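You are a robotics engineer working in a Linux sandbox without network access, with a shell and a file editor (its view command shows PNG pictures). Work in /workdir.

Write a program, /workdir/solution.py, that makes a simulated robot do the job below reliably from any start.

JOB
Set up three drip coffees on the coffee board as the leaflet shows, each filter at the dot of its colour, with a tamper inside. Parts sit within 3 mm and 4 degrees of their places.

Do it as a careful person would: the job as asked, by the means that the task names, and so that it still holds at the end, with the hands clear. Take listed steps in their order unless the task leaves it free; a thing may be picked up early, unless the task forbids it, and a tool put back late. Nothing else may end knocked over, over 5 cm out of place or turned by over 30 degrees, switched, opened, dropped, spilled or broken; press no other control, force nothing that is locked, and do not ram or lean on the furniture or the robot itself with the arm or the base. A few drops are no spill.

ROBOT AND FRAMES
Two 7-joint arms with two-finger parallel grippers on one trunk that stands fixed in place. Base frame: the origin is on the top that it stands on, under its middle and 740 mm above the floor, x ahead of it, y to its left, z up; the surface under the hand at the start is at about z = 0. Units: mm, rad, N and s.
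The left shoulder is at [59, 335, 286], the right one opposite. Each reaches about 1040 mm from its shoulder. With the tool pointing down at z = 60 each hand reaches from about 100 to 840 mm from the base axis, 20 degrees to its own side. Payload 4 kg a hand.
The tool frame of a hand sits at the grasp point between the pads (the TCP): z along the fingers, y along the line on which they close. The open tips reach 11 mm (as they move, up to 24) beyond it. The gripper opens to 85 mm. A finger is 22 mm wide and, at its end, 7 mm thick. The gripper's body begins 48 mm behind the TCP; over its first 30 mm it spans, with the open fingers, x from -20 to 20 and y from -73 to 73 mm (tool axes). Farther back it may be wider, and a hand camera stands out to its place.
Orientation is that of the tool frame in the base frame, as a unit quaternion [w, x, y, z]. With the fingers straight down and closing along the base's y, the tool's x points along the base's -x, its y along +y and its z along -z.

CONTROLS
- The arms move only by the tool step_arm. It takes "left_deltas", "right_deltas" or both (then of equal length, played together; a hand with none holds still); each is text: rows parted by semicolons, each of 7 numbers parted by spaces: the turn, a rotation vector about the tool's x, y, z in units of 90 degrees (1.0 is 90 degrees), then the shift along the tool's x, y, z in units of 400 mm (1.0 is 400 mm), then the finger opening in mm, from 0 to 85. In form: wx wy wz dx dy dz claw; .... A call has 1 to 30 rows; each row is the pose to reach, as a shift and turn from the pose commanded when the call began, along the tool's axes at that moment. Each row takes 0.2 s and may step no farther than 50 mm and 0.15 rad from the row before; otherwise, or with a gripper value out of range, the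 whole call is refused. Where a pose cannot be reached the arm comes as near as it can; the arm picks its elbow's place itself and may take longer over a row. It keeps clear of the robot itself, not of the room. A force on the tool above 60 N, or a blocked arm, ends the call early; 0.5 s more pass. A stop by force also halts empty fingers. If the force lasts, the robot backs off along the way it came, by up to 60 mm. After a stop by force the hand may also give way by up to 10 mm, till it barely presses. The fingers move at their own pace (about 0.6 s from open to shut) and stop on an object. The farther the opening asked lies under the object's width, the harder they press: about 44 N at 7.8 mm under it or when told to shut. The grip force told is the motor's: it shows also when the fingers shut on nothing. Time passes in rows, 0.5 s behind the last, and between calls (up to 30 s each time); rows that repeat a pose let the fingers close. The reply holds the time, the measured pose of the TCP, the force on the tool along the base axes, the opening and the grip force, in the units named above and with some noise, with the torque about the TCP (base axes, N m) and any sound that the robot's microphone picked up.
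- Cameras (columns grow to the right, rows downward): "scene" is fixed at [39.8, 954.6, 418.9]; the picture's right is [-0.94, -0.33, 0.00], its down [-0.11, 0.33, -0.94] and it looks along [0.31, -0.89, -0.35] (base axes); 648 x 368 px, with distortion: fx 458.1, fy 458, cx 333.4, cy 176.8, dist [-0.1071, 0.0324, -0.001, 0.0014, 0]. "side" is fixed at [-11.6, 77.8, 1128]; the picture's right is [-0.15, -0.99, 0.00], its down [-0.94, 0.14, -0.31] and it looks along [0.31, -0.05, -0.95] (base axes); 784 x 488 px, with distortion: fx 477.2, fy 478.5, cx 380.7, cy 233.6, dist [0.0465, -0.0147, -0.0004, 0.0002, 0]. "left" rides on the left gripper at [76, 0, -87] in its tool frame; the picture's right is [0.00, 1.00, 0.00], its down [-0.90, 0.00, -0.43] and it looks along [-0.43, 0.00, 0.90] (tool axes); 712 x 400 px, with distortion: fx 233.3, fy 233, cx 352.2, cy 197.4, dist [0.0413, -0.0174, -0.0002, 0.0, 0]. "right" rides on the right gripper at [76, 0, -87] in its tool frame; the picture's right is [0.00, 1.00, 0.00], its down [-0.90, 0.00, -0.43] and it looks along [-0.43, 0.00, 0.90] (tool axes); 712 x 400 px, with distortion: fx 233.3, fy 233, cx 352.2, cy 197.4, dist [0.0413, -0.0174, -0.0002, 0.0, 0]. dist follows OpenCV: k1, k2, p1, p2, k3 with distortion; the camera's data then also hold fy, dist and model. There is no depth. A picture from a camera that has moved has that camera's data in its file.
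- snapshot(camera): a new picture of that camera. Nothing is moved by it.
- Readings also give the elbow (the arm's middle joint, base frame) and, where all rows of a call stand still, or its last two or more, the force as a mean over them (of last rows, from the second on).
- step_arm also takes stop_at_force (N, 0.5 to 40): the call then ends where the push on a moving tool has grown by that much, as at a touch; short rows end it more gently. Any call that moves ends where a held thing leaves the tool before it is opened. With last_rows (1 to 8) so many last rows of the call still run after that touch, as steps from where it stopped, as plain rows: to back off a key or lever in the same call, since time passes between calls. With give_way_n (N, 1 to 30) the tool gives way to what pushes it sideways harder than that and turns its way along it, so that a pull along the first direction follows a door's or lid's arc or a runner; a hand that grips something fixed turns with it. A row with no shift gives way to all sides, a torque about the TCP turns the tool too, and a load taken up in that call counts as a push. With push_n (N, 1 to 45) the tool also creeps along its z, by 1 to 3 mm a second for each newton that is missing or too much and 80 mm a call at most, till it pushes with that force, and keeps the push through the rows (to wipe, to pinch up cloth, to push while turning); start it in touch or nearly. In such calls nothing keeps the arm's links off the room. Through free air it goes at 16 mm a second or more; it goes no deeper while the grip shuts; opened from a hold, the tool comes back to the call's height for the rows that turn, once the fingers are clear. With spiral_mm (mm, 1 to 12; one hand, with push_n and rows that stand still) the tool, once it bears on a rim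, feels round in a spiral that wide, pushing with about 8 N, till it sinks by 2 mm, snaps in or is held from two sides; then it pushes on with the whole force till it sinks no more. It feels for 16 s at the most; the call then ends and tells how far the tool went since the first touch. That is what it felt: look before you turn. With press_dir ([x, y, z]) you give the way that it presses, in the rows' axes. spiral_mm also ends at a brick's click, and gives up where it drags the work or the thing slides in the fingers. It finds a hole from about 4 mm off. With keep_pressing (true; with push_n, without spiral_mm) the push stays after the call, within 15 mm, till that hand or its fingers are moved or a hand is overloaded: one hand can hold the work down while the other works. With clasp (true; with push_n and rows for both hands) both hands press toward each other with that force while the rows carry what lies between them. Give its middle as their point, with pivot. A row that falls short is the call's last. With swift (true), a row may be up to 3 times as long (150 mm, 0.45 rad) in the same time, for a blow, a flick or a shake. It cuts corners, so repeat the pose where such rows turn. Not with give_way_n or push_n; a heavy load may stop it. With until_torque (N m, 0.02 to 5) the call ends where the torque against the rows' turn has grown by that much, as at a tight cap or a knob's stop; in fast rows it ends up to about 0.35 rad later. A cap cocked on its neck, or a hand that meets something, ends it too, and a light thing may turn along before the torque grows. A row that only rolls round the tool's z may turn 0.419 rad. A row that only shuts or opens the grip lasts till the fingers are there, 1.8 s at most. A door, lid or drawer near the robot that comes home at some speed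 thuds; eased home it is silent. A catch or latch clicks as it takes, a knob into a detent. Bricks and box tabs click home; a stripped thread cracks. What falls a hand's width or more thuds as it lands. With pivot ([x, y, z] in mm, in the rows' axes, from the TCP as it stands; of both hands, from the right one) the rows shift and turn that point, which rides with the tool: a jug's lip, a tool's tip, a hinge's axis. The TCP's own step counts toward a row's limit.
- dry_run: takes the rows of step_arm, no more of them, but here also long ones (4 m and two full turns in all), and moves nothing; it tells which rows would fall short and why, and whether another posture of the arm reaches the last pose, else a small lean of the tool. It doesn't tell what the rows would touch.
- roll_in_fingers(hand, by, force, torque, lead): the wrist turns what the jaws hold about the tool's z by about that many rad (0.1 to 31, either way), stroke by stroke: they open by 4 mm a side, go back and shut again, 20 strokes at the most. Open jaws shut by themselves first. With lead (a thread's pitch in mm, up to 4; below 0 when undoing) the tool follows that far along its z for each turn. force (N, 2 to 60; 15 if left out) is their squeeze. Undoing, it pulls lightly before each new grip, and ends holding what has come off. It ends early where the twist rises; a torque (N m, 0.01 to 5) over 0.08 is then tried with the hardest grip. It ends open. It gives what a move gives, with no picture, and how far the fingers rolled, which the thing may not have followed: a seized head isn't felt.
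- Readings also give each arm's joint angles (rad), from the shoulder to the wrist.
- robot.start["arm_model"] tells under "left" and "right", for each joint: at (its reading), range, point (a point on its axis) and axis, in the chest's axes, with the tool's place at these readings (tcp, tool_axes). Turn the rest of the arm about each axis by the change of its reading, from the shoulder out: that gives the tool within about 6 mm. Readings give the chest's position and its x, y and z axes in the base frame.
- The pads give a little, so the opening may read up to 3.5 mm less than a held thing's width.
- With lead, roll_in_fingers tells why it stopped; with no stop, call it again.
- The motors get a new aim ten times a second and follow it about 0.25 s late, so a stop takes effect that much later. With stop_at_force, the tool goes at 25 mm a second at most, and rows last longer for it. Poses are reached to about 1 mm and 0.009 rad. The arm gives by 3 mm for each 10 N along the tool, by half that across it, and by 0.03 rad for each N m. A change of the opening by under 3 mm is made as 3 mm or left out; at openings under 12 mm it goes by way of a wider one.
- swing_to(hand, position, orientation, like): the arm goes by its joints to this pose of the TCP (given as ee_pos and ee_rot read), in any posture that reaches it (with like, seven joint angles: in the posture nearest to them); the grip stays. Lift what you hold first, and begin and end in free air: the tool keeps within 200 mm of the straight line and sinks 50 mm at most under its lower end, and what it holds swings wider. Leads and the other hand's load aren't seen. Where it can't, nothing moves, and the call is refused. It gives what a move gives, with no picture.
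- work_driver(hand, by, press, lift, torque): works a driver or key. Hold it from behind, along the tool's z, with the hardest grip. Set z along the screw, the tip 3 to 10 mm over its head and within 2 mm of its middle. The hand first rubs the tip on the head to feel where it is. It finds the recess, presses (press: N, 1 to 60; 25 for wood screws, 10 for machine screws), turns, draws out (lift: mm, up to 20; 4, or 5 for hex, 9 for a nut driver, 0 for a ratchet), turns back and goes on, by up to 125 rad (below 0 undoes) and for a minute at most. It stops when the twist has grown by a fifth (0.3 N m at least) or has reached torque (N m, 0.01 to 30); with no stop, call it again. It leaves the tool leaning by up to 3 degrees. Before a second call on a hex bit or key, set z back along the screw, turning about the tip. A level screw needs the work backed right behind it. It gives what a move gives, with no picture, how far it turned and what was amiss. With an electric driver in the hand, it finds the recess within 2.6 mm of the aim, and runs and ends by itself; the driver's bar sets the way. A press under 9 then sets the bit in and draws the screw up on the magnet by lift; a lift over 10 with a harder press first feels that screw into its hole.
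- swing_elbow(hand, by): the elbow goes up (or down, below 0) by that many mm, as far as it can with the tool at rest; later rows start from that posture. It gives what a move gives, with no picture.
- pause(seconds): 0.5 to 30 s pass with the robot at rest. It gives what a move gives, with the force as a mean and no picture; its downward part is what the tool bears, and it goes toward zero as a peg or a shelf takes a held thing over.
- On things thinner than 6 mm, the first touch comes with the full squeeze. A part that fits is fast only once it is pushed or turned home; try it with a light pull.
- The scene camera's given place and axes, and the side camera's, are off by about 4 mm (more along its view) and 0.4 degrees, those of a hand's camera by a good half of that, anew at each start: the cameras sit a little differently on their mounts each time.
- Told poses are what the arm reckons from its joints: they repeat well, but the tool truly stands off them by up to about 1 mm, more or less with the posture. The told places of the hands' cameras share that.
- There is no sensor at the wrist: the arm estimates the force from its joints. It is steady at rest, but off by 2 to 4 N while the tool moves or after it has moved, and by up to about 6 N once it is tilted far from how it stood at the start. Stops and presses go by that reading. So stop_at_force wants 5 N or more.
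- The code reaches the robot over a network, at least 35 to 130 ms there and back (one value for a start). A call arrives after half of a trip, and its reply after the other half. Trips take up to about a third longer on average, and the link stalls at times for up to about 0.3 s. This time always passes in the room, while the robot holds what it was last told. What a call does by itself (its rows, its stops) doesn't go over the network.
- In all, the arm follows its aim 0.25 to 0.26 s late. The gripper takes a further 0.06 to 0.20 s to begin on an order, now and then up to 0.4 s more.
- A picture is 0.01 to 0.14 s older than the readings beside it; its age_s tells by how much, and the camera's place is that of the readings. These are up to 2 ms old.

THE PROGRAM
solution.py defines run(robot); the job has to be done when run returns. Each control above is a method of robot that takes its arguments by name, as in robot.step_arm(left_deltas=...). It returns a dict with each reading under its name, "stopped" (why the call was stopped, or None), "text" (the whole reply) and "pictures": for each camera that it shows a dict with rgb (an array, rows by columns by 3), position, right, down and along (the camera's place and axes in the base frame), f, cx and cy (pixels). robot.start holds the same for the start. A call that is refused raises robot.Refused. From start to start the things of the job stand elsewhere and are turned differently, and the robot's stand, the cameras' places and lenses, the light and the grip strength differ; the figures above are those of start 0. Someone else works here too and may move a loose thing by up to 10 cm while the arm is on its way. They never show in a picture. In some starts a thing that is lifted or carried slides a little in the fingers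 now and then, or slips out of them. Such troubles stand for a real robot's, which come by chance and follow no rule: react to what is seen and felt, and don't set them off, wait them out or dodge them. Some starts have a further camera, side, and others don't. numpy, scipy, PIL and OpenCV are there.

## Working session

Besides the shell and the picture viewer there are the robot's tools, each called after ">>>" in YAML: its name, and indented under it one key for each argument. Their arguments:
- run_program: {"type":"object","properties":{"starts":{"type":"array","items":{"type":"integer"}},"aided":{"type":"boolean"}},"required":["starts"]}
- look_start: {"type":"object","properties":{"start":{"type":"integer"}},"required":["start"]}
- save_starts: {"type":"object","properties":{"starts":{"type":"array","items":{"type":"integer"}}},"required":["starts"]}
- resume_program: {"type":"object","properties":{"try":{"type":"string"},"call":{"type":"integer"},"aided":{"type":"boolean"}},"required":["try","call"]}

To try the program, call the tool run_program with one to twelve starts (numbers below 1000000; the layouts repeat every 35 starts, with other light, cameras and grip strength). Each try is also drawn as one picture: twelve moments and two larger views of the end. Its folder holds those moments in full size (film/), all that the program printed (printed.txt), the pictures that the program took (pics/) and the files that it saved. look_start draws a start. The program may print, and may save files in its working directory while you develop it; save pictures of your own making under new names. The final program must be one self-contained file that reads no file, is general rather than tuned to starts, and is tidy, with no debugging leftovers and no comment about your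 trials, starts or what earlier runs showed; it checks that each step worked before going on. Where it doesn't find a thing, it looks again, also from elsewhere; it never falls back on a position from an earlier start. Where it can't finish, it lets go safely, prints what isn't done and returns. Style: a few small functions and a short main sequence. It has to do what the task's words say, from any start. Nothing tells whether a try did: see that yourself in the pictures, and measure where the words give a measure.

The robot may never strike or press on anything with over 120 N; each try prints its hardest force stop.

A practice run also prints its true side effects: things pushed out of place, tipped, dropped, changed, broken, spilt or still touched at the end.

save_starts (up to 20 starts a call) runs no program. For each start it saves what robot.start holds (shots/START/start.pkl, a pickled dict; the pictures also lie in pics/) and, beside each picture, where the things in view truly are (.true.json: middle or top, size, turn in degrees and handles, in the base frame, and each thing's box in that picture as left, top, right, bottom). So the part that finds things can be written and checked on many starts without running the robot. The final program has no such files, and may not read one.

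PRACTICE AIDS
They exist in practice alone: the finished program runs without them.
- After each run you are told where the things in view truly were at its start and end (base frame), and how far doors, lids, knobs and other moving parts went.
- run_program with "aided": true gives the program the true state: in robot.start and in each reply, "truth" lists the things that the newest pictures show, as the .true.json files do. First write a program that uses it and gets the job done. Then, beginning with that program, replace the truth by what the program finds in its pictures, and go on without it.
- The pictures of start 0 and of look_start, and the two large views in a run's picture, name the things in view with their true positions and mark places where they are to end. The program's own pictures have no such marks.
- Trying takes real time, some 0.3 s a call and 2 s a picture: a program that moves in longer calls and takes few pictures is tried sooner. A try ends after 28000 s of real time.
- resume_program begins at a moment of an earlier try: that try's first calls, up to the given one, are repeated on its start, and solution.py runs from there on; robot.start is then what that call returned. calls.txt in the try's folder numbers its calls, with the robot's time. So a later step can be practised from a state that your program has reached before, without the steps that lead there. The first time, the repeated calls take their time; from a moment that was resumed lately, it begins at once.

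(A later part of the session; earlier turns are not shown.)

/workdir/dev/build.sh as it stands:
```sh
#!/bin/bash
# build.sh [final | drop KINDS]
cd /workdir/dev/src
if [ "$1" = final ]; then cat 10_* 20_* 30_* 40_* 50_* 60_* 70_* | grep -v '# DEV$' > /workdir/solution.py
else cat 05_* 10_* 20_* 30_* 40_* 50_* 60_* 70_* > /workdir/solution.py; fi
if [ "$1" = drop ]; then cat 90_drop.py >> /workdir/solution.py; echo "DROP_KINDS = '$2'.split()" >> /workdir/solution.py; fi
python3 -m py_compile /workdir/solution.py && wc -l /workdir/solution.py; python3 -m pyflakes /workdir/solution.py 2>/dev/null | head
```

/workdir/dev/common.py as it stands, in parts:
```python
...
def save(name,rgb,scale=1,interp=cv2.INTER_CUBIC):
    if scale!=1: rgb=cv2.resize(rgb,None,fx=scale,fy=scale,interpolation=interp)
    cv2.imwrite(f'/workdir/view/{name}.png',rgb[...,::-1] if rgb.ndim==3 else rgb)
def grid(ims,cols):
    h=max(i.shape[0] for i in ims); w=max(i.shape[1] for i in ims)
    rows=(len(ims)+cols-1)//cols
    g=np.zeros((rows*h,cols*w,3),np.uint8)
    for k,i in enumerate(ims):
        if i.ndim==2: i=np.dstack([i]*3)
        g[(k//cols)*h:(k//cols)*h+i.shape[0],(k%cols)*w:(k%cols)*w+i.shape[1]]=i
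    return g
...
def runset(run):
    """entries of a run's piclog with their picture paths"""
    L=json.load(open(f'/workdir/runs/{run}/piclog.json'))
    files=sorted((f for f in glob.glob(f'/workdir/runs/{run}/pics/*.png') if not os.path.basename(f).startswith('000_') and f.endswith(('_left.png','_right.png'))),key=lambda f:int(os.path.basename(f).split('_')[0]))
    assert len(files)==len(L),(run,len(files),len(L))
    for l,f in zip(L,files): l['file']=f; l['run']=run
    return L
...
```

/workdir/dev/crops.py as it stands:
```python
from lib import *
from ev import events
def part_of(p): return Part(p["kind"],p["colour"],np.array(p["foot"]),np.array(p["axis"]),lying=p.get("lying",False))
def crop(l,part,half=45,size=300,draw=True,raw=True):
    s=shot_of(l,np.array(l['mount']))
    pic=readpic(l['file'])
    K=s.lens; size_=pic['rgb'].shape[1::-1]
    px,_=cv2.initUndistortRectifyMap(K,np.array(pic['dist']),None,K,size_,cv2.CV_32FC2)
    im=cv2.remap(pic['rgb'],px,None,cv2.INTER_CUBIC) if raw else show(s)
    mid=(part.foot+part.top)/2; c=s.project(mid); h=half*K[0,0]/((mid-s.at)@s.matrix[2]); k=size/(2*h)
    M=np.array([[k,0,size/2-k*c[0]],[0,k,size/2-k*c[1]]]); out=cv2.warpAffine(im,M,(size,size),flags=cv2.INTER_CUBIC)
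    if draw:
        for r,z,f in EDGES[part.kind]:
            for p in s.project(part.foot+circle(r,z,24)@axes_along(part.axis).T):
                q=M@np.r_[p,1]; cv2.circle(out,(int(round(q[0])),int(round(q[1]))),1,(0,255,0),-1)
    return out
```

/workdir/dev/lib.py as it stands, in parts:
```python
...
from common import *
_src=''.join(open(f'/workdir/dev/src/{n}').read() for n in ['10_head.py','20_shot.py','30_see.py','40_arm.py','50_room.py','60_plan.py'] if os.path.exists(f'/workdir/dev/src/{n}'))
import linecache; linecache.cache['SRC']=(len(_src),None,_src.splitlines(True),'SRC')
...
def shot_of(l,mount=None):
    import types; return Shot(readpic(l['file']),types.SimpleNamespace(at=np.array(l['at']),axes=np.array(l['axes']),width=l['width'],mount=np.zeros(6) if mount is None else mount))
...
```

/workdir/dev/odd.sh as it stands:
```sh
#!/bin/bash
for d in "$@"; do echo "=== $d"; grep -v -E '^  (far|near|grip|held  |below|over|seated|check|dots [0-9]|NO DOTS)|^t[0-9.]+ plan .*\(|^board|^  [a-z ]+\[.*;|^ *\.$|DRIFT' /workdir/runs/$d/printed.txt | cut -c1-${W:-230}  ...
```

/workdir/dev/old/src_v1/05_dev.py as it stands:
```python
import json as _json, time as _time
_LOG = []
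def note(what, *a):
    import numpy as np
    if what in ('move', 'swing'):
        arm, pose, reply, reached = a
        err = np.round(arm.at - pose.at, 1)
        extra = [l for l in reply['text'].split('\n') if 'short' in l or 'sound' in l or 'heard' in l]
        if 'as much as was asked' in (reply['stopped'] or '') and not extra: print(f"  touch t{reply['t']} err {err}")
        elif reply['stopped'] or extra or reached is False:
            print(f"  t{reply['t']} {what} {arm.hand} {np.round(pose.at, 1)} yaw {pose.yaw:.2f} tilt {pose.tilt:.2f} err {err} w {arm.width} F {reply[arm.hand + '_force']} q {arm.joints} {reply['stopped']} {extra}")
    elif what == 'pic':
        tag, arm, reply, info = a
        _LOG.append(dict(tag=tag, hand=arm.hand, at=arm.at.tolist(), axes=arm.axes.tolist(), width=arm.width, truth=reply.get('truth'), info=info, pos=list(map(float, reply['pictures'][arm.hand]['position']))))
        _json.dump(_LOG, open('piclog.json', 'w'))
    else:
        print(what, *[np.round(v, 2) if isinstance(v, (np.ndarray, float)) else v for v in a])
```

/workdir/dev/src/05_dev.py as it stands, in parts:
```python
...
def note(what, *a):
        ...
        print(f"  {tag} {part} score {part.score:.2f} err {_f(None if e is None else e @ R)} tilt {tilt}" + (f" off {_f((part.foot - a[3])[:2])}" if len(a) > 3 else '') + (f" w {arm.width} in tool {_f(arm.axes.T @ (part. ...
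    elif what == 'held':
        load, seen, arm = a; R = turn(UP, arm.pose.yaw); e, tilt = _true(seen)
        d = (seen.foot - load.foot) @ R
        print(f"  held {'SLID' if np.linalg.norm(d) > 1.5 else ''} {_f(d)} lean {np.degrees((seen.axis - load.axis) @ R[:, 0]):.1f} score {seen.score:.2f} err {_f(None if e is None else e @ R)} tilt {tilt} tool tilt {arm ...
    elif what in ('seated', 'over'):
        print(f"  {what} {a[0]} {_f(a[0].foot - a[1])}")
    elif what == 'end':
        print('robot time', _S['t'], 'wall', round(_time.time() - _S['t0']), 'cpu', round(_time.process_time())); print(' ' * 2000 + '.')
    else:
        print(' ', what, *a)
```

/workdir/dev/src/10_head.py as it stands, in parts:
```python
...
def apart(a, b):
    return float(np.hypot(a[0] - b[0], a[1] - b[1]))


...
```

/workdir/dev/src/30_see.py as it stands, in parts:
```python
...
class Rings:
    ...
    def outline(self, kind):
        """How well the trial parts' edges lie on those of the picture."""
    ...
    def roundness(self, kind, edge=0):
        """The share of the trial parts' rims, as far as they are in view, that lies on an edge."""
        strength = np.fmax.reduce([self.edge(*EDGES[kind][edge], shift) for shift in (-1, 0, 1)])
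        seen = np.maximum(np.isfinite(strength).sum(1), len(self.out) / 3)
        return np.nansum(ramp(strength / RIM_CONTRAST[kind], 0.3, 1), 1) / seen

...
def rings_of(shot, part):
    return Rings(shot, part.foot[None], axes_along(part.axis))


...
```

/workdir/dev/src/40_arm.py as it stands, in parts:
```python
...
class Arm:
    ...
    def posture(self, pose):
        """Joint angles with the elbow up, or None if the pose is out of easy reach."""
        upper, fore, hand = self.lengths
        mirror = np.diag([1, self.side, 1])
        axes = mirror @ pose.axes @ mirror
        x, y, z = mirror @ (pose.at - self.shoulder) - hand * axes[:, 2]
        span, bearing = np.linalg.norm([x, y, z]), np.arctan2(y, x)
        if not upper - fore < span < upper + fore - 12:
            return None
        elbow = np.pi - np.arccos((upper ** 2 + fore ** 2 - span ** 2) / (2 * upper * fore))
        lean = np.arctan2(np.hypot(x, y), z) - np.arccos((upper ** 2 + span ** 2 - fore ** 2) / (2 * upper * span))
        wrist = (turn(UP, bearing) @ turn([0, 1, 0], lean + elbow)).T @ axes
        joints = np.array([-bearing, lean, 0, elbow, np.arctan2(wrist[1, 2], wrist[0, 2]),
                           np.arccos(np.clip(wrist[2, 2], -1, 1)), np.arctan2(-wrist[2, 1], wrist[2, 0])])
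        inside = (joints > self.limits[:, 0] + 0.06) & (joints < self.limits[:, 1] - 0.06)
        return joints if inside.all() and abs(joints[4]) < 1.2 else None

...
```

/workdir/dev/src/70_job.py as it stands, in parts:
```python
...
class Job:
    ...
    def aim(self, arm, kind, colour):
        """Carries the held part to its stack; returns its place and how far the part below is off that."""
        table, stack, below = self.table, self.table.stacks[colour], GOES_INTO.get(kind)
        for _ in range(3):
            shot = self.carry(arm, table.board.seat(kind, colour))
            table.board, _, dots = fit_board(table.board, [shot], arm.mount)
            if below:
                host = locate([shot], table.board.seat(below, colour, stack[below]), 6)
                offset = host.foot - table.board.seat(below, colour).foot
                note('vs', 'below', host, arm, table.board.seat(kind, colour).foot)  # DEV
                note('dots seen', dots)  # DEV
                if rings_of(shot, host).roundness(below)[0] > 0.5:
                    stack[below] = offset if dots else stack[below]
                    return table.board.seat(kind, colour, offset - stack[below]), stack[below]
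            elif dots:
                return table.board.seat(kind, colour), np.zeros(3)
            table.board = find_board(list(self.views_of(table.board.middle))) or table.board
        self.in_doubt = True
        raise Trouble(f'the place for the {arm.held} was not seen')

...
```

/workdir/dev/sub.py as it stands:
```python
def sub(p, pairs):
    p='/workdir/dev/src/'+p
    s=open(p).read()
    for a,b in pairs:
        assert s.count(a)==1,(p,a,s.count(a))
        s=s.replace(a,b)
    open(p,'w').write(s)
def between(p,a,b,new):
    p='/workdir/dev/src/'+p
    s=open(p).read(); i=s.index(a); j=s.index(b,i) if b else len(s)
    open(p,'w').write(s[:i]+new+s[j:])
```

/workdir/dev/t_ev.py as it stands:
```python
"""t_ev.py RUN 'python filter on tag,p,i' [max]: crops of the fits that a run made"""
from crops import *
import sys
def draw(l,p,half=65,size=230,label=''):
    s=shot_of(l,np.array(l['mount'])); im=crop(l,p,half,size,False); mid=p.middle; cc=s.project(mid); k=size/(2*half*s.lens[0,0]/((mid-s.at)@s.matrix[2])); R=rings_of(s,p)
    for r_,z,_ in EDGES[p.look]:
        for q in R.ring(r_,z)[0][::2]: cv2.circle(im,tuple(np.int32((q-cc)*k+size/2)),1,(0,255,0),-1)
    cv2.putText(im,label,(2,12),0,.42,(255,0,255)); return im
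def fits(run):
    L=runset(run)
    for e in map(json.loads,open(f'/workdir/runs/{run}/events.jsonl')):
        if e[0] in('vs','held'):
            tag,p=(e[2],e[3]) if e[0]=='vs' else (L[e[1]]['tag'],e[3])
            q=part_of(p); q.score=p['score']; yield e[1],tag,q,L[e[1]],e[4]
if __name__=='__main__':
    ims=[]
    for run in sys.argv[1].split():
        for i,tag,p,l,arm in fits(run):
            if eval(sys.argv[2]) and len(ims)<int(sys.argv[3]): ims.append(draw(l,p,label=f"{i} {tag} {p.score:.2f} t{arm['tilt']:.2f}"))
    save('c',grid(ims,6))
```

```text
  t611.1 DRIFT right [-0.14 0.39 -1.31 2.12 0.46 0.98 2.08]
  t612.1 DRIFT right [-0.29 0.34 -1.44 2.05 0.37 1.07 2.18]
  check gold lid score 0.82 err [-0.5 -0.4 0.0] tilt 0 off [-0.2 -0.3]
  cup off [-0.2 -0.3  0. ]
All three coffees are set up.
robot time 632.2 wall 1273 cpu 59
                                                                                                                                                                                                                                                                                                                                                                                                                                                                                                                                                                                                                                                                                                                                                                                                                                                                                                                                                                                                                                                                                                                                                                                                                                                                                                                                                                                                                                                                                                                                                                                                        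                                                                                                                                                                                                                                                                                                                                                                                                                                                                        .
```

```bash
cd /workdir/dev; W=200 N=30 ./odd.sh 025_start{9,10,11,12,17,45,46,47,19,24} | grep -v 'cup off\|robot time\|All three'
```

```text
=== 025_start9
  held SLID [0.1 1.6 0.2] lean -0.1 score 0.95 err [-0.2 1.4 -0.0] tilt 0 tool tilt -0.00
  held SLID [0.1 0.8 -1.7] lean -0.3 score 1.00 err [-0.4 0.8 -0.2] tilt 0 tool tilt -0.00
  held SLID [0.3 0.1 -4.8] lean -0.5 score 1.00 err [-0.6 0.4 0.2] tilt 1 tool tilt 0.20
=== 025_start10
  held SLID [1.8 -0.6 -0.6] lean -4.0 score 0.91 err [-0.9 0.2 0.5] tilt 7 tool tilt -0.63
the place for the gold lid was not seen; trying again
=== 025_start11
  held SLID [-0.2 0.6 -5.4] lean 0.7 score 0.99 err [-0.2 0.8 0.9] tilt 0 tool tilt 0.00
  t519.4 ODD move right [402.3 11.1 221.8] yaw 0.32 tilt 0.00 err [54.8 -65.7 0.8] w 3.7 F [2.4, 0.6, 0.7] q [0.22 0.57 -0.63 1.48 0.34 1.21 2.38] stopped in row 11 (right hand): the held thing left t
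the tamper slipped out of the fingers; trying again
  t529.0 NEW tamper [485 -98 0] 0.79 err [0.9 -0.3 -0.5]
=== 025_start12
  t167.5 MOVED glass [212 -159 0] -> [139 -135 0] score 0.77 err [-0.6 -0.2 0.0]
  held SLID [0.5 -0.7 1.3] lean 0.0 score 1.00 err [-0.6 -1.3 0.5] tilt 1 tool tilt -0.00
  held SLID [0.1 -0.2 -1.5] lean -0.7 score 1.00 err [-0.0 -1.0 -1.2] tilt 1 tool tilt -0.00
  held SLID [-1.1 0.1 -5.0] lean 0.9 score 0.99 err [-0.2 0.7 0.5] tilt 1 tool tilt -0.00
  held SLID [0.9 -0.2 -3.3] lean -0.2 score 1.00 err [0.3 1.1 -0.4] tilt 0 tool tilt -0.00
  held SLID [-0.2 -0.3 2.7] lean 0.5 score 0.96 err [-1.0 -1.3 2.6] tilt 0 tool tilt 0.21
  held SLID [-0.0 0.2 -2.5] lean 0.1 score 0.93 err [0.3 0.2 -0.4] tilt 0 tool tilt 0.01
  held SLID [0.4 -0.4 -6.8] lean -0.1 score 0.97 err [0.3 -0.2 0.8] tilt 0 tool tilt -0.00
=== 025_start17
  held SLID [-0.2 0.1 2.9] lean 0.4 score 1.00 err [-0.2 0.3 -0.2] tilt 1 tool tilt 0.00
  tight way 9.171449272731522
  held SLID [0.3 -0.8 4.1] lean 0.1 score 1.00 err [-2.1 -1.0 3.6] tilt 1 tool tilt 0.20
=== 025_start45
  held SLID [0.2 1.4 -0.9] lean -0.2 score 1.00 err [0.2 1.3 -1.0] tilt 0 tool tilt 0.00
  held SLID [-0.3 1.3 0.7] lean 1.1 score 0.92 err [0.4 1.2 0.3] tilt 1 tool tilt -0.60
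the place for the gold lid was not seen; trying again
=== 025_start46
  held SLID [1.5 -0.2 0.1] lean 0.0 score 0.99 err [-0.2 0.3 0.1] tilt 0 tool tilt 0.00
  held SLID [0.1 -0.1 -5.5] lean -0.2 score 0.94 err [-0.2 0.9 0.9] tilt 0 tool tilt 0.00
=== 025_start47
  held SLID [0.1 2.0 -0.3] lean -0.1 score 0.98 err [1.4 2.0 -2.0] tilt 4 tool tilt -0.01
  held SLID [0.3 -0.6 -1.4] lean -0.3 score 0.93 err [0.9 0.9 0.9] tilt 1 tool tilt -0.01
  held SLID [1.9 -0.6 -0.3] lean -0.2 score 1.00 err [1.3 0.9 -0.2] tilt 0 tool tilt -0.00
=== 025_start19
  held SLID [-3.0 -0.6 0.6] lean 0.4 score 0.63 err [-0.3 0.4 0.9] tilt 0 tool tilt -0.42
=== 025_start24
  held SLID [-0.7 0.1 1.6] lean 0.9 score 1.00 err [-1.2 -0.4 2.8] tilt 1 tool tilt 0.20
  tight way -10.239285478378221
```

View /workdir/runs/025_start45/film.png

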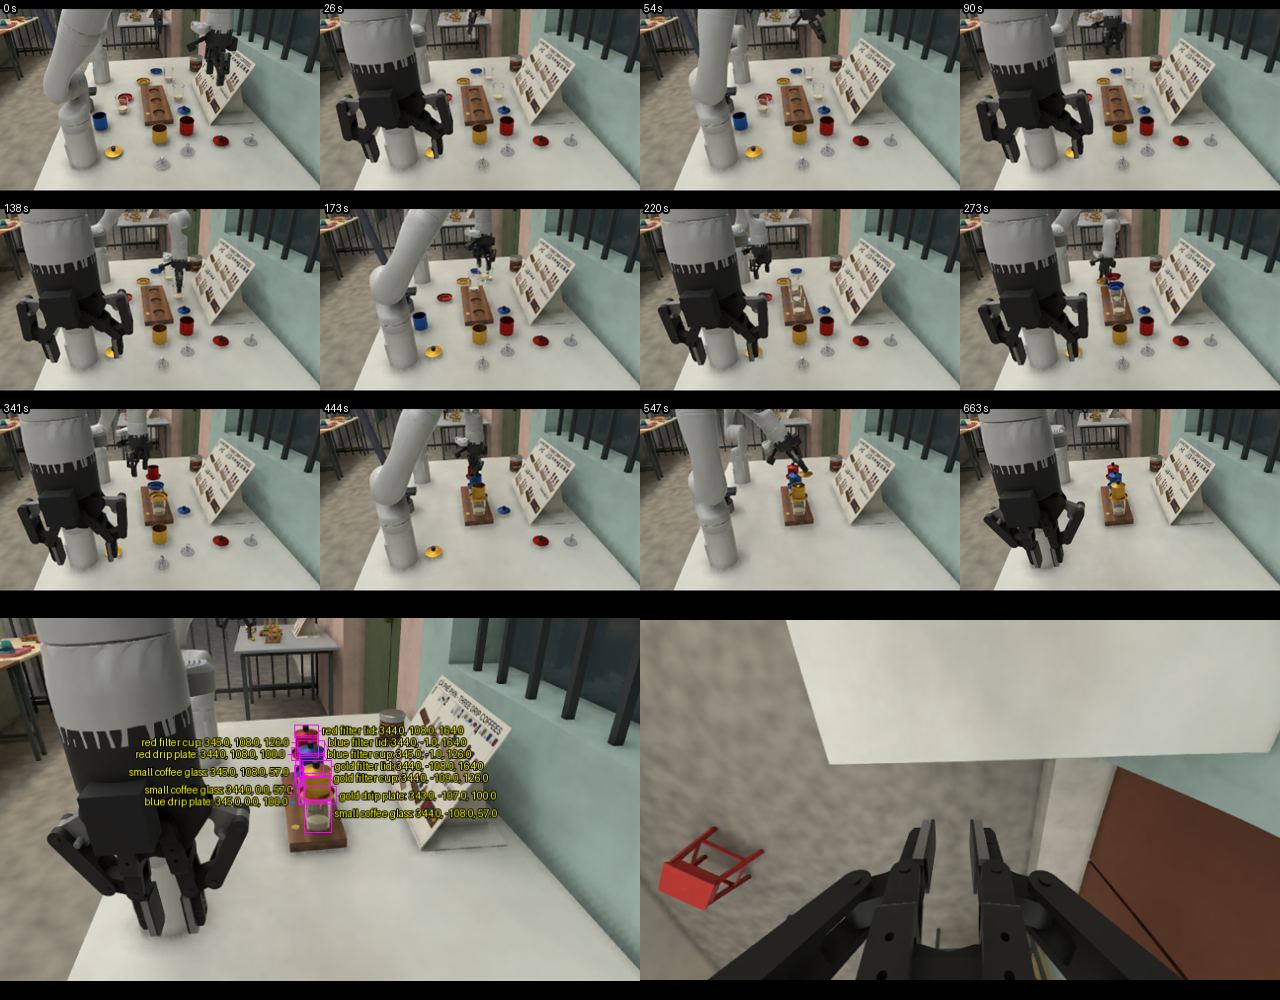

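```bash
cd /workdir/dev; export OMP_NUM_THREADS=1 OPENBLAS_NUM_THREADS=1; grep -B22 -A6 'was not seen' /workdir/runs/025_start10/printed.txt | grep -v DRIFT | cut -c1-170; grep -B6 -A3 'tight way' /workdir/runs/025_start24/printed.txt | cut -c1-170;  grep -B3 -A3 'tight way' /workdir/runs/025_start17/printed.txt | cut -c1-170; python3 - <<'E'
from t_ev import *
L=runset('025_start45'); print([(l['t'],t['centre']) for l in L for t in l['truth'] if 'tamper' in t['name'] and abs(t['centre'][1]+108)<9][-1:])
ims=[]
for run in ('025_start10','025_start45'):
  for i,tag,p,l,arm in fits(run):
    if tag=='below' and p.kind=='cup' and p.colour=='gold' and arm['tilt']<-0.4:
        s=shot_of(l,np.array(l['mount'])); print(i,p.score,rings_of(s,p).roundness('cup',0),rings_of(s,p).roundness('cup',1)); ims.append(draw(l,p,half=110,size=330))
save('c',grid(ims[:2]+ims[3:5],4))
E
```

```text
  below blue cup score 1.00 err [-0.5 -0.0 0.0] tilt 0 off [0.4 0.1]
  held  [0.1 -0.4 -0.3] lean -0.1 score 1.00 err [-0.6 0.5 -0.3] tilt 0 tool tilt 0.00
  over blue lid [0.3 -0.2 10.9]
  seated blue lid [0.2 -0.5 -0.5]
  check blue lid score 0.85 err [-0.3 -0.3 0.0] tilt 0 off [-0.3 1.2]
  cup off [-0.3  1.2  0. ]
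t531.7 plan gold lid [156 -311 0] ('right', '[109.17 -0.23 40.32 2.91 -0.59 0.00]', 23) 2.38
  far gold lid score 0.79 err [-0.5 0.3 0.0] tilt 0
  near gold lid score 0.74 err [0.1 0.6 0.0] tilt 0
  grip gold lid score 0.88 err [0.7 -0.4 0.0] tilt 1 w 14.7 in tool [12.8 0.4 40.1]
  held  [-0.6 -0.7 1.0] lean 1.8 score 0.89 err [-0.5 0.6 0.3] tilt 1 tool tilt -0.59
  dots 0 rms  [0.0 0.0] [0.00] 
  below gold cup score 1.00 err [-0.5 1.1 0.0] tilt 0 off [0.3 0.6]
  NO DOTS
  held  [0.1 -0.2 -1.4] lean 0.0 score 0.87 err [-1.3 0.8 0.7] tilt 3 tool tilt -0.62
  dots 0 rms  [0.0 0.0] [0.00] 
  below gold cup score 0.98 err [-0.5 0.7 0.0] tilt 0 off [0.5 0.3]
  NO DOTS
  held SLID [1.8 -0.6 -0.6] lean -4.0 score 0.91 err [-0.9 0.2 0.5] tilt 7 tool tilt -0.63
  dots 0 rms  [0.0 0.0] [0.00] 
  below gold cup score 0.98 err [-0.6 0.9 0.0] tilt 0 off [0.4 0.6]
  NO DOTS
the place for the gold lid was not seen; trying again
  held  [0.3 1.3 -0.5] lean -1.0 score 0.90 err [-0.2 -0.2 -0.3] tilt 3 tool tilt -0.55
  held  [-0.1 0.0 1.0] lean 0.2 score 1.00 err [-0.2 -0.5 0.6] tilt 2 tool tilt -0.54
  over gold lid [0.7 -0.2 11.0]
  seated gold lid [0.0 -0.5 1.1]
  check red lid score 0.87 err [-1.0 0.4 -0.0] tilt 0 off [0.1 -0.3]
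  cup off [ 0.1 -0.3  0. ]
  held SLID [-0.7 0.1 1.6] lean 0.9 score 1.00 err [-1.2 -0.4 2.8] tilt 1 tool tilt 0.20
  over tamper [0.2 -0.6 43.1]
  seated tamper [1.3 1.4 2.5]
  check tamper score 1.00 err [-0.1 0.2 -0.5] tilt 0 off [1.7 1.2]
  cup off [0.7 0.7 0. ]
t479.0 plan tamper [171 -409 0] ('left', '[744.05 -1.42 48.83 2.35 0.21 0.00]', 30) 3.03
  tight way -10.239285478378221
  far tamper score 0.69 err [0.8 1.0 -0.5] tilt 0
  near tamper score 0.79 err [-1.0 0.3 -0.5] tilt 0
  grip tamper score 0.92 err [-1.0 0.3 -0.5] tilt 0 w 12.7 in tool [-6.7 0.3 48.2]
  check tamper score 1.00 err [-1.1 0.5 -0.5] tilt 0 off [-0.3 0.7]
  cup off [-0.5  0.2  0. ]
t519.0 plan tamper [159 -411 0] ('left', '[744.58 -1.43 48.83 2.35 0.21 0.00]', 30) 5.8
  tight way 9.171449272731522
  far tamper score 0.71 err [-1.4 0.7 -0.5] tilt 0
  near tamper score 0.62 err [-2.6 0.1 -0.5] tilt 0
  grip tamper score 0.95 err [-3.0 0.8 -0.5] tilt 1 w 12.8 in tool [-6.2 0.0 49.6]
[(656.0, [344.0, -108.0, 136.0])]
115 0.9993414878845215 [0.42996025] [0.99934149]
119 0.9791666666666666 [0.33570639] [0.97916667]
123 0.9791666666666666 [0.31497169] [0.97916667]
115 0.9974923928578695 [0.38197756] [0.99749239]
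119 1.0 [0.36074177] [1.]
123 0.986962636311849 [0.31429017] [0.98696264]
```

View /workdir/view/c.png

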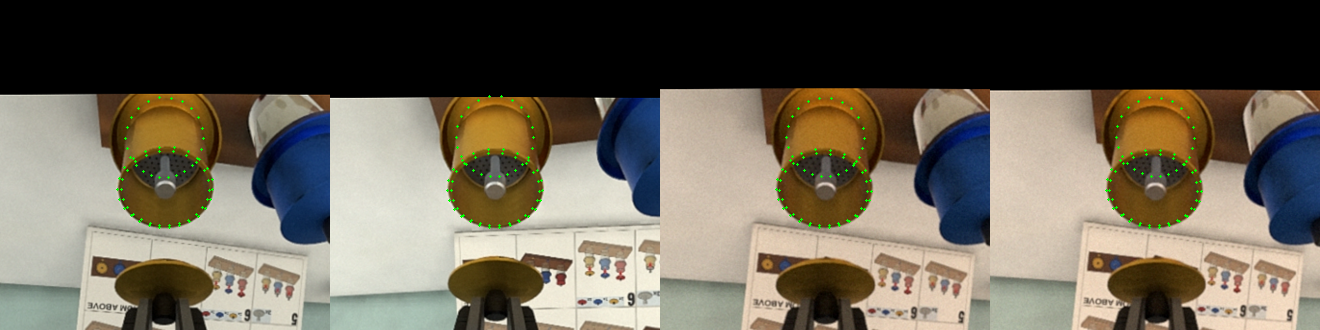

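```bash
cd /workdir/dev; export OMP_NUM_THREADS=1 OPENBLAS_NUM_THREADS=1; python3 - <<'E'
from t_ev import *
from collections import defaultdict
D=defaultdict(list)
for d in sorted(glob.glob('/workdir/runs/025_*')):
  for i,tag,p,l,arm in fits(os.path.basename(d)):
    if tag in('below','check'):
        s=shot_of(l,np.array(l['mount'])); R=rings_of(s,p); D[tag,p.kind].append((R.roundness(p.kind,0)[0],R.roundness(p.kind,1)[0],R.outline(p.kind)[0]))
for k,v in D.items(): print(k,len(v),np.sort(v,0)[[0,2,len(v)//2]].T.round(2).tolist())
E
python3 - <<'E'
from sub import *
sub('40_arm.py',[('''        if not upper - fore < span < upper + fore - 12:
            return None
''','''        other = np.array([0, -2 * abs(self.shoulder[1])])  # the other arm's base, which this one must not pass closely
        passing = np.clip(other[1] * y / (x ** 2 + y ** 2), 0, 1) * np.array([x, y])
        if not upper - fore < span < upper + fore - 12 or apart(passing, other) < 125:
            return None
''')])
sub('70_job.py',[("if rings_of(shot, host).roundness(below)[0] > 0.5:","if host.score > 0.6 and rings_of(shot, host).roundness(below)[0] > 0.2:")])
E
./build.sh drop "plate tamper lid"
```

```text
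('check', 'glass') 30 [[0.95, 0.99, 1.0], [0.79, 0.83, 0.9], [1.03, 1.09, 1.34]]
('below', 'glass') 31 [[0.64, 0.67, 0.79], [0.55, 0.57, 0.73], [0.63, 0.65, 0.76]]
('check', 'plate') 31 [[0.98, 0.99, 1.0], [0.51, 0.57, 0.71], [0.55, 0.57, 0.67]]
('below', 'plate') 30 [[0.85, 0.96, 1.0], [0.62, 0.79, 0.99], [0.55, 0.6, 0.78]]
('check', 'cup') 31 [[0.94, 0.95, 1.0], [0.77, 0.84, 0.93], [0.68, 0.7, 0.81]]
('below', 'cup') 66 [[0.31, 0.34, 1.0], [0.9, 0.93, 1.0], [0.56, 0.59, 0.8]]
('check', 'tamper') 34 [[0.94, 0.98, 1.0], [1.0, 1.0, 1.0], [0.85, 0.91, 1.03]]
('check', 'lid') 34 [[0.98, 0.98, 1.0], [0.61, 0.68, 0.87], [0.63, 0.66, 0.73]]
1584 /workdir/solution.py
```

>>> run_program:
  starts: [2,5,8,15]
  aided: true

```text
start 2: the program ran to its end; ended at 661 s after 346 calls; force stops 0; side effects: none; picture: runs/026_start2/film.png
truly, at the start (base frame, mm): small coffee glass middle [140.0, 185.0, 41.0], turned -12.0 degrees; red drip plate middle [331.0, 330.0, 8.0], turned -7.0 degrees; red filter cup middle [493.0, -59.0, 30.0], turned -63.0 degrees; coffee tamper middle [167.0, -414.0, 18.0], turned -158.0 degrees; red filter lid middle [317.0, -241.0, 14.0], turned 160.0 degrees; small coffee glass middle [449.0, 300.0, 41.0], turned 66.0 degrees; blue drip plate middle [446.0, 417.0, 8.0], turned 105.0 degrees; blue filter cup middle [316.0, -413.0, 30.0], turned -75.0 degrees; coffee tamper middle [456.0, -554.0, 18.0], turned -73.0 degrees; blue filter lid middle [574.0, -352.0, 14.0], turned 152.0 degrees; small coffee glass middle [468.0, 134.0, 41.0], turned -99.0 degrees; gold drip plate middle [174.0, 348.0, 8.0], turned -19.0 degrees; gold filter cup middle [226.0, -14.0, 30.0], turned -169.0 degrees; coffee tamper middle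 [403.0, -437.0, 18.0], turned -98.0 degrees; gold filter lid middle [130.0, -92.0, 14.0], turned -70.0 degrees; coffee board middle [338.0, 0.0, 12.0], turned -90.0 degrees
truly, at the end (base frame, mm): small coffee glass middle [140.0, 185.0, 41.0], turned -12.0 degrees; red drip plate middle [400.0, 219.0, 8.0], turned 34.0 degrees; red filter cup middle [493.0, -59.0, 30.0], turned -63.0 degrees; coffee tamper middle [167.0, -414.0, 18.0], turned -158.0 degrees; red filter lid middle [285.0, -315.0, 14.0], turned 173.0 degrees; small coffee glass middle [449.0, 300.0, 41.0], turned 66.0 degrees; blue drip plate middle [468.0, 133.0, 84.0], turned 67.0 degrees; blue filter cup middle [316.0, -413.0, 30.0], turned -75.0 degrees; coffee tamper middle [479.0, -329.0, 18.0], turned -45.0 degrees; blue filter lid middle [504.0, -186.0, 14.0], turned 175.0 degrees; small coffee glass middle [468.0, 134.0, 41.0], turned -99.0 degrees; gold drip plate middle [233.0, 282.0, 8.0], turned -15.0 degrees; gold filter cup middle [226.0, -14.0, 30.0], turned -169.0 degrees; coffee tamper middle [412.0, -386.0, 18.0], turned -107.0 degrees; gold filter lid middle [278.0, -28.0, 49.0], turned -69.0 degrees
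.2 40.5]
DROPPED gold lid [278 -27 118]
MISSING the gold lid was not found [('gold filter lid', [278.0, -28.0, 49.0], 39)]
Not done: glass at the red dot, glass at the blue dot, glass at the gold dot, plate at the red dot, plate at the blue dot, plate at the gold dot, cup at the red dot, cup at the blue dot, cup at the gold dot, tamper at the red dot, tamper at the blue dot, tamper at the gold dot, lid at the red dot, lid at the blue dot, lid at the gold dot
robot time 661.0 wall 1259 cpu 123
                                                                                                                                                                                                                                                                                                                                                                                                                                                                                                                                                                                                                                                                                                                                                                                                                                                                                                                                                                                                                                                                                                                                                                                                                                                                                                                                                                                                                                                                                                                                                                                                                                                                                                                                                                                                                                                                                                                                                                              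                                                                                                  .

start 5: the program ran to its end; ended at 381 s after 207 calls; force stops 0; side effects: none; picture: runs/026_start5/film.png
truly, at the start (base frame, mm): small coffee glass middle [203.0, 185.0, 41.0], turned 54.0 degrees; red drip plate middle [225.0, 349.0, 8.0], turned 140.0 degrees; red filter cup middle [459.0, -153.0, 30.0], turned -137.0 degrees; coffee tamper middle [171.0, -409.0, 18.0], turned -139.0 degrees; red filter lid middle [615.0, -363.0, 14.0], turned 68.0 degrees; small coffee glass middle [476.0, 117.0, 41.0], turned 169.0 degrees; blue drip plate middle [544.0, 488.0, 8.0], turned 89.0 degrees; blue filter cup middle [257.0, -147.0, 30.0], turned -139.0 degrees; coffee tamper middle [348.0, -141.0, 18.0], turned -48.0 degrees; blue filter lid middle [59.0, -160.0, 14.0], turned 101.0 degrees; small coffee glass middle [369.0, 326.0, 41.0], turned -106.0 degrees; gold drip plate middle [222.0, 542.0, 8.0], turned 154.0 degrees; gold filter cup middle [454.0, -39.0, 30.0], turned -5.0 degrees; coffee tamper middle [530.0, -273.0, 18.0], turned 139.0 degrees; gold filter lid middle [334.0, -328.0, 14.0], turned 18.0 degrees; leaflet middle [654.0, 110.0, 133.0], turned -93.0 degrees
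truly, at the end (base frame, mm): small coffee glass middle [203.0, 185.0, 41.0], turned 54.0 degrees; red drip plate middle [244.0, 349.0, 8.0], turned 129.0 degrees; red filter cup middle [459.0, -153.0, 30.0], turned -137.0 degrees; coffee tamper middle [226.0, -405.0, 18.0], turned -131.0 degrees; red filter lid middle [615.0, -362.0, 14.0], turned 69.0 degrees; small coffee glass middle [476.0, 117.0, 41.0], turned 169.0 degrees; blue drip plate middle [511.0, 490.0, 8.0], turned 86.0 degrees; blue filter cup middle [257.0, -147.0, 30.0], turned -139.0 degrees; coffee tamper middle [367.0, -110.0, 18.0], turned -57.0 degrees; blue filter lid middle [71.0, -152.0, 14.0], turned 103.0 degrees; small coffee glass middle [369.0, 326.0, 41.0], turned -106.0 degrees; gold drip plate middle [210.0, 545.0, 8.0], turned 163.0 degrees; gold filter cup middle [454.0, -39.0, 30.0], turned -5.0 degrees; coffee tamper middle [530.0, -273.0, 18.0], turned 139.0 degrees; gold filter lid middle [337.0, -332.0, 14.0], turned 20.0 degrees
ROPPED gold lid [333 -327 118]
  t374.0 NEW gold lid [334 -333 0] 0.77 err [-3.2 -1.3 0.0]
TRUTH []
UPRIGHT gold lid after 0
Not done: glass at the red dot, glass at the blue dot, glass at the gold dot, plate at the red dot, plate at the blue dot, plate at the gold dot, cup at the red dot, cup at the blue dot, cup at the gold dot, tamper at the red dot, tamper at the blue dot, tamper at the gold dot, lid at the red dot, lid at the blue dot, lid at the gold dot
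robot time 380.9 wall 669 cpu 47
                                                                                                                                                                                                                                                                                                                                                                                                                                                                                                                                                                                                                                                                                                                                                                                                                                                                                                                                                                                                                                                                                                                                                                                                                                                                                                                                                                                                                                                                                                                                                                                                                                                                                                                                                                                                                                                                                                                                                                                                                                                                                .

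start 8: the program ran to its end; ended at 387 s after 210 calls; force stops 0; side effects: none; picture: runs/026_start8/film.png
truly, at the start (base frame, mm): small coffee glass middle [106.0, 70.0, 41.0], turned 156.0 degrees; red drip plate middle [478.0, 339.0, 8.0], turned -168.0 degrees; red filter cup middle [173.0, -240.0, 30.0], turned -173.0 degrees; coffee tamper middle [154.0, -597.0, 18.0], turned 55.0 degrees; red filter lid middle [206.0, -430.0, 14.0], turned -18.0 degrees; small coffee glass middle [422.0, 191.0, 41.0], turned -28.0 degrees; blue drip plate middle [321.0, 345.0, 8.0], turned 171.0 degrees; blue filter cup middle [306.0, -365.0, 30.0], turned -62.0 degrees; coffee tamper middle [345.0, -542.0, 18.0], turned 162.0 degrees; blue filter lid middle [488.0, -471.0, 14.0], turned -88.0 degrees; small coffee glass middle [479.0, -166.0, 41.0], turned 48.0 degrees; gold drip plate middle [155.0, 221.0, 8.0], turned -94.0 degrees; gold filter cup middle [196.0, -127.0, 30.0], turned 20.0 degrees; coffee tamper middle [663.0, -494.0, 18.0], turned -25.0 degrees; gold filter lid middle [386.0, -650.0, 14.0], turned -139.0 degrees; leaflet middle [652.0, -119.0, 133.0], turned -87.0 degrees
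truly, at the end (base frame, mm): small coffee glass middle [106.0, 70.0, 41.0], turned 156.0 degrees; red drip plate middle [476.0, 328.0, 8.0], turned -160.0 degrees; red filter cup middle [173.0, -240.0, 30.0], turned -173.0 degrees; coffee tamper middle [154.0, -597.0, 18.0], turned 55.0 degrees; red filter lid middle [496.0, -241.0, 14.0], turned 93.0 degrees; small coffee glass middle [422.0, 191.0, 41.0], turned -28.0 degrees; blue drip plate middle [317.0, 354.0, 8.0], turned 165.0 degrees; blue filter cup middle [306.0, -365.0, 30.0], turned -62.0 degrees; coffee tamper middle [370.0, -507.0, 18.0], turned -125.0 degrees; blue filter lid middle [524.0, -212.0, 19.0], turned 9.0 degrees; small coffee glass middle [479.0, -166.0, 41.0], turned 48.0 degrees; gold drip plate middle [348.0, 43.0, 32.0], turned -131.0 degrees; gold filter cup middle [196.0, -127.0, 30.0], turned 20.0 degrees; coffee tamper middle [425.0, -341.0, 18.0], turned 102.0 degrees; gold filter lid middle [448.0, -388.0, 14.0], turned -94.0 degrees
old lid [448 -388 0] 0.78 err [0.2 -0.4 0.0]
TRUTH [('blue filter lid', [524.0, -212.0, 19.0], 14)]
UPRIGHT gold lid after 0
Not done: glass at the red dot, glass at the blue dot, glass at the gold dot, plate at the red dot, plate at the blue dot, plate at the gold dot, cup at the red dot, cup at the blue dot, cup at the gold dot, tamper at the red dot, tamper at the blue dot, tamper at the gold dot, lid at the red dot, lid at the blue dot, lid at the gold dot
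robot time 386.8 wall 631 cpu 45
                                                                                                                                                                                                                                                                                                                                                                                                                                                                                                                                                                                                                                                                                                                                                                                                                                                                                                                                                                                                                                                                                                                                                                                                                                                                                                                                                                                                                                                                                                                                                                                                                                                                                                                                                                                                                                                                                                                                                                                                                                                                                .

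start 15: the program ran to its end; ended at 825 s after 422 calls; force stops 0; side effects: none; picture: runs/026_start15/film.png
truly, at the start (base frame, mm): small coffee glass middle [399.0, 376.0, 41.0], turned -5.0 degrees; red drip plate middle [68.0, 186.0, 8.0], turned -26.0 degrees; red filter cup middle [490.0, -236.0, 30.0], turned 172.0 degrees; coffee tamper middle [286.0, -316.0, 18.0], turned 154.0 degrees; red filter lid middle [111.0, -157.0, 14.0], turned -130.0 degrees; small coffee glass middle [483.0, 65.0, 41.0], turned -170.0 degrees; blue drip plate middle [421.0, 269.0, 8.0], turned -158.0 degrees; blue filter cup middle [177.0, 52.0, 30.0], turned -68.0 degrees; coffee tamper middle [380.0, -419.0, 18.0], turned 14.0 degrees; blue filter lid middle [647.0, -247.0, 14.0], turned -86.0 degrees; small coffee glass middle [472.0, 143.0, 41.0], turned -91.0 degrees; gold drip plate middle [202.0, 363.0, 8.0], turned 169.0 degrees; gold filter cup middle [488.0, -86.0, 30.0], turned 161.0 degrees; coffee tamper middle [475.0, -339.0, 18.0], turned 65.0 degrees; gold filter lid middle [422.0, -536.0, 14.0], turned 127.0 degrees; coffee board middle [338.0, 0.0, 12.0], turned -90.0 degrees
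truly, at the end (base frame, mm): small coffee glass middle [399.0, 376.0, 41.0], turned -5.0 degrees; red drip plate middle [108.0, 163.0, 8.0], turned -22.0 degrees; red filter cup middle [490.0, -236.0, 30.0], turned 172.0 degrees; coffee tamper middle [321.0, -360.0, 18.0], turned 159.0 degrees; red filter lid middle [173.0, -80.0, 14.0], turned -72.0 degrees; small coffee glass middle [483.0, 65.0, 41.0], turned -170.0 degrees; blue drip plate middle [320.0, 279.0, 8.0], turned -162.0 degrees; blue filter cup middle [177.0, 52.0, 30.0], turned -68.0 degrees; coffee tamper middle [442.0, -358.0, 18.0], turned -2.0 degrees; blue filter lid middle [641.0, -212.0, 14.0], turned -84.0 degrees; small coffee glass middle [472.0, 143.0, 41.0], turned -91.0 degrees; gold drip plate middle [383.0, 256.0, 12.0], turned 84.0 degrees; gold filter cup middle [488.0, -86.0, 30.0], turned 161.0 degrees; coffee tamper middle [557.0, -263.0, 14.0], turned 58.0 degrees; gold filter lid middle [390.0, -546.0, 14.0], turned 145.0 degrees
0), ('gold drip plate', [383.0, 256.0, 12.0], 11), ('coffee tamper', [557.0, -263.0, 14.0], 120)]
UPRIGHT gold lid after 0
Not done: glass at the red dot, glass at the blue dot, glass at the gold dot, plate at the red dot, plate at the blue dot, plate at the gold dot, cup at the red dot, cup at the blue dot, cup at the gold dot, tamper at the red dot, tamper at the blue dot, tamper at the gold dot, lid at the red dot, lid at the blue dot, lid at the gold dot
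robot time 824.5 wall 1584 cpu 158
                                                                                                                                                                                                                                                                                                                                                                                                                                                                                                                                                                                                                                                                                                                                                                                                                                                                                                                                                                                                                                                                                                                                                                                                                                                                                                                                                                                                                                                                                                                                                                                                                                                                                                                                                                                                                                                                                                                                                                                                                                                                                .
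```

```bash
cd /workdir/runs; for s in 2 5 8 15; do echo == $s; grep -E 'DROPPED|MISSING|LOST|before|again|MOVED|NEW' 026_start$s/printed.txt | cut -c1-130 | sed 's/^  t[0-9.]* //' | tr '\n' '|' | sed 's/|DROPPED/\nDROPPED/g'; echo; grep TRUTH 026_start$s/printed.txt | tail -1| cut -c1-300; done
```

```text
== 2
DROPPED red plate [389 231 118]|NEW red plate [400 219 0] 0.79 err [-0.5 -0.3 0.0]
DROPPED blue plate [477 151 117]|MISSING the blue plate was not found [('blue drip plate', [468.0, 133.0, 84.0], 0)]
DROPPED gold plate [248 317 117]|NEW gold plate [234 281 0] 0.80 err [1.1 -1.1 0.0]
DROPPED tamper [403 -437 118]|NEW tamper [412 -385 0] 0.79 err [-0.4 0.8 -0.5]
DROPPED tamper [456 -554 119]|NEW tamper [403 -582 0] 0.79 err [-1.1 0.6 -0.5]
DROPPED tamper [478 -401 119]|NEW tamper [479 -328 0] 0.62 err [-0.5 0.5 -0.5]
DROPPED red lid [317 -241 119]|NEW red lid [285 -313 0] 0.79 err [-0.3 1.6 0.0]
DROPPED blue lid [537 -163 118]|NEW blue lid [503 -184 0] 0.79 err [-0.6 1.6 0.0]|MOVED gold lid [130 -93 0] -> [108 -39 0] score 0.92 err [6.1 -14.1 0.0]|MOVED gold lid [108 -39 0] -> [93 -4 0] score 0.84 err [0.1 0.1 0.0]
DROPPED gold lid [278 -27 118]|MISSING the gold lid was not found [('gold filter lid', [278.0, -28.0, 49.0], 39)]|
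TRUTH [('red drip plate', [400.0, 219.0, 8.0], 180)]
== 5
DROPPED red plate [223 347 117]|NEW red plate [245 349 0] 0.80 err [1.5 0.3 0.0]
DROPPED blue plate [524 475 118]|NEW blue plate [512 492 0] 0.80 err [0.6 1.9 0.0]
DROPPED gold plate [224 543 117]|NEW gold plate [211 546 0] 0.80 err [0.9 1.0 0.0]
DROPPED tamper [347 -141 117]|NEW tamper [365 -111 0] 0.75 err [-2.3 -1.3 -0.5]
DROPPED tamper [220 -417 118]|NEW tamper [218 -429 0] 0.72 err [-3.5 -0.6 -0.5]
DROPPED tamper [241 -441 118]|NEW tamper [222 -404 0] 0.75 err [-4.3 0.6 -0.5]
DROPPED red lid [613 -363 119]|NEW red lid [612 -362 0] 0.79 err [-2.8 -0.2 0.0]
DROPPED blue lid [59 -159 117]|NEW blue lid [72 -155 0] 0.75 err [0.7 -3.0 0.0]
DROPPED gold lid [333 -327 118]|NEW gold lid [334 -333 0] 0.77 err [-3.2 -1.3 0.0]|
TRUTH []
== 8
DROPPED red plate [477 339 117]|NEW red plate [477 329 0] 0.80 err [0.7 0.6 0.0]
DROPPED blue plate [321 346 118]|NEW blue plate [317 354 0] 0.80 err [0.3 0.2 0.0]
DROPPED gold plate [345 49 119]|NEW gold plate [349 43 24] 0.77 err [1.3 0.5 0.0]
DROPPED tamper [343 -543 117]|NEW tamper [370 -508 0] 0.64 err [0.1 -0.6 -0.5]
DROPPED tamper [663 -496 118]|NEW tamper [729 -452 0] 0.70 err [-0.2 -2.6 -0.5]
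DROPPED tamper [428 -365 119]|NEW tamper [426 -341 0] 0.70 err [0.9 -0.5 -0.5]
DROPPED red lid [434 -260 118]|NEW red lid [492 -245 0] 0.79 err [-0.6 -1.2 0.0]
DROPPED blue lid [490 -252 117]|NEW blue lid [525 -213 0] 0.77 err [0.8 -1.1 -5.0]
DROPPED gold lid [461 -372 119]|NEW gold lid [448 -388 0] 0.78 err [0.2 -0.4 0.0]|
TRUTH [('blue filter lid', [524.0, -212.0, 19.0], 14)]
== 15
DROPPED red plate [67 186 118]|NEW red plate [107 163 0] 0.79 err [-1.0 0.4 0.0]|MOVED blue plate [421 268 0] -> [357 277 0] score 0.92 err [18.2 -4.6 0.0]|MOVED blue plate [357 277 0] -> [326 283 0] score 0.88 err [-0.1 -1.0 0.0]
DROPPED blue plate [326 283 117]|NEW blue plate [327 275 0] 0.80 err [0.1 -0.3 0.0]
DROPPED gold plate [376 240 118]|NEW gold plate [384 254 0] 0.79 err [1.4 -1.7 -4.0]
DROPPED tamper [378 -419 118]|NEW tamper [441 -358 0] 0.71 err [-1.5 -0.3 -0.5]|MOVED tamper [474 -339 0] -> [484 -333 0] score 0.84 err [-2.0 -0.7 -0.5]
DROPPED tamper [493 -241 118]|LOST tamper after 0
DROPPED tamper [327 -308 118]|NEW tamper [319 -360 0] 0.78 err [-1.7 0.1 -0.5]|LOST tamper after 0
DROPPED red lid [282 -71 118]|MISSING the red lid was not found [('red filter lid', [173.0, -80.0, 14.0], 140)]
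DROPPED blue lid [646 -247 118]|NEW blue lid [639 -211 0] 0.79 err [-1.5 0.7 0.0]
DROPPED gold lid [452 -466 118]|NEW gold lid [390 -545 0] 0.77 err [0.1 0.7 0.0]|
TRUTH [('red filter lid', [173.0, -80.0, 14.0], 140), ('gold drip plate', [383.0, 256.0, 12.0], 11), ('coffee tamper', [557.0, -263.0, 14.0], 120)]
```

```bash
cd /workdir/dev; sed -i "s/print(' ' \* 2000 + '.')/print('\\\\n' * 700 + '.')/" src/05_dev.py; grep -n 'robot time' src/05_dev.py | cut -c1-220; ./build.sh
```

```text
71:        print('robot time', _S['t'], 'wall', round(_time.time() - _S['t0']), 'cpu', round(_time.process_time())); print('\n' * 700 + '.')
1531 /workdir/solution.py
```

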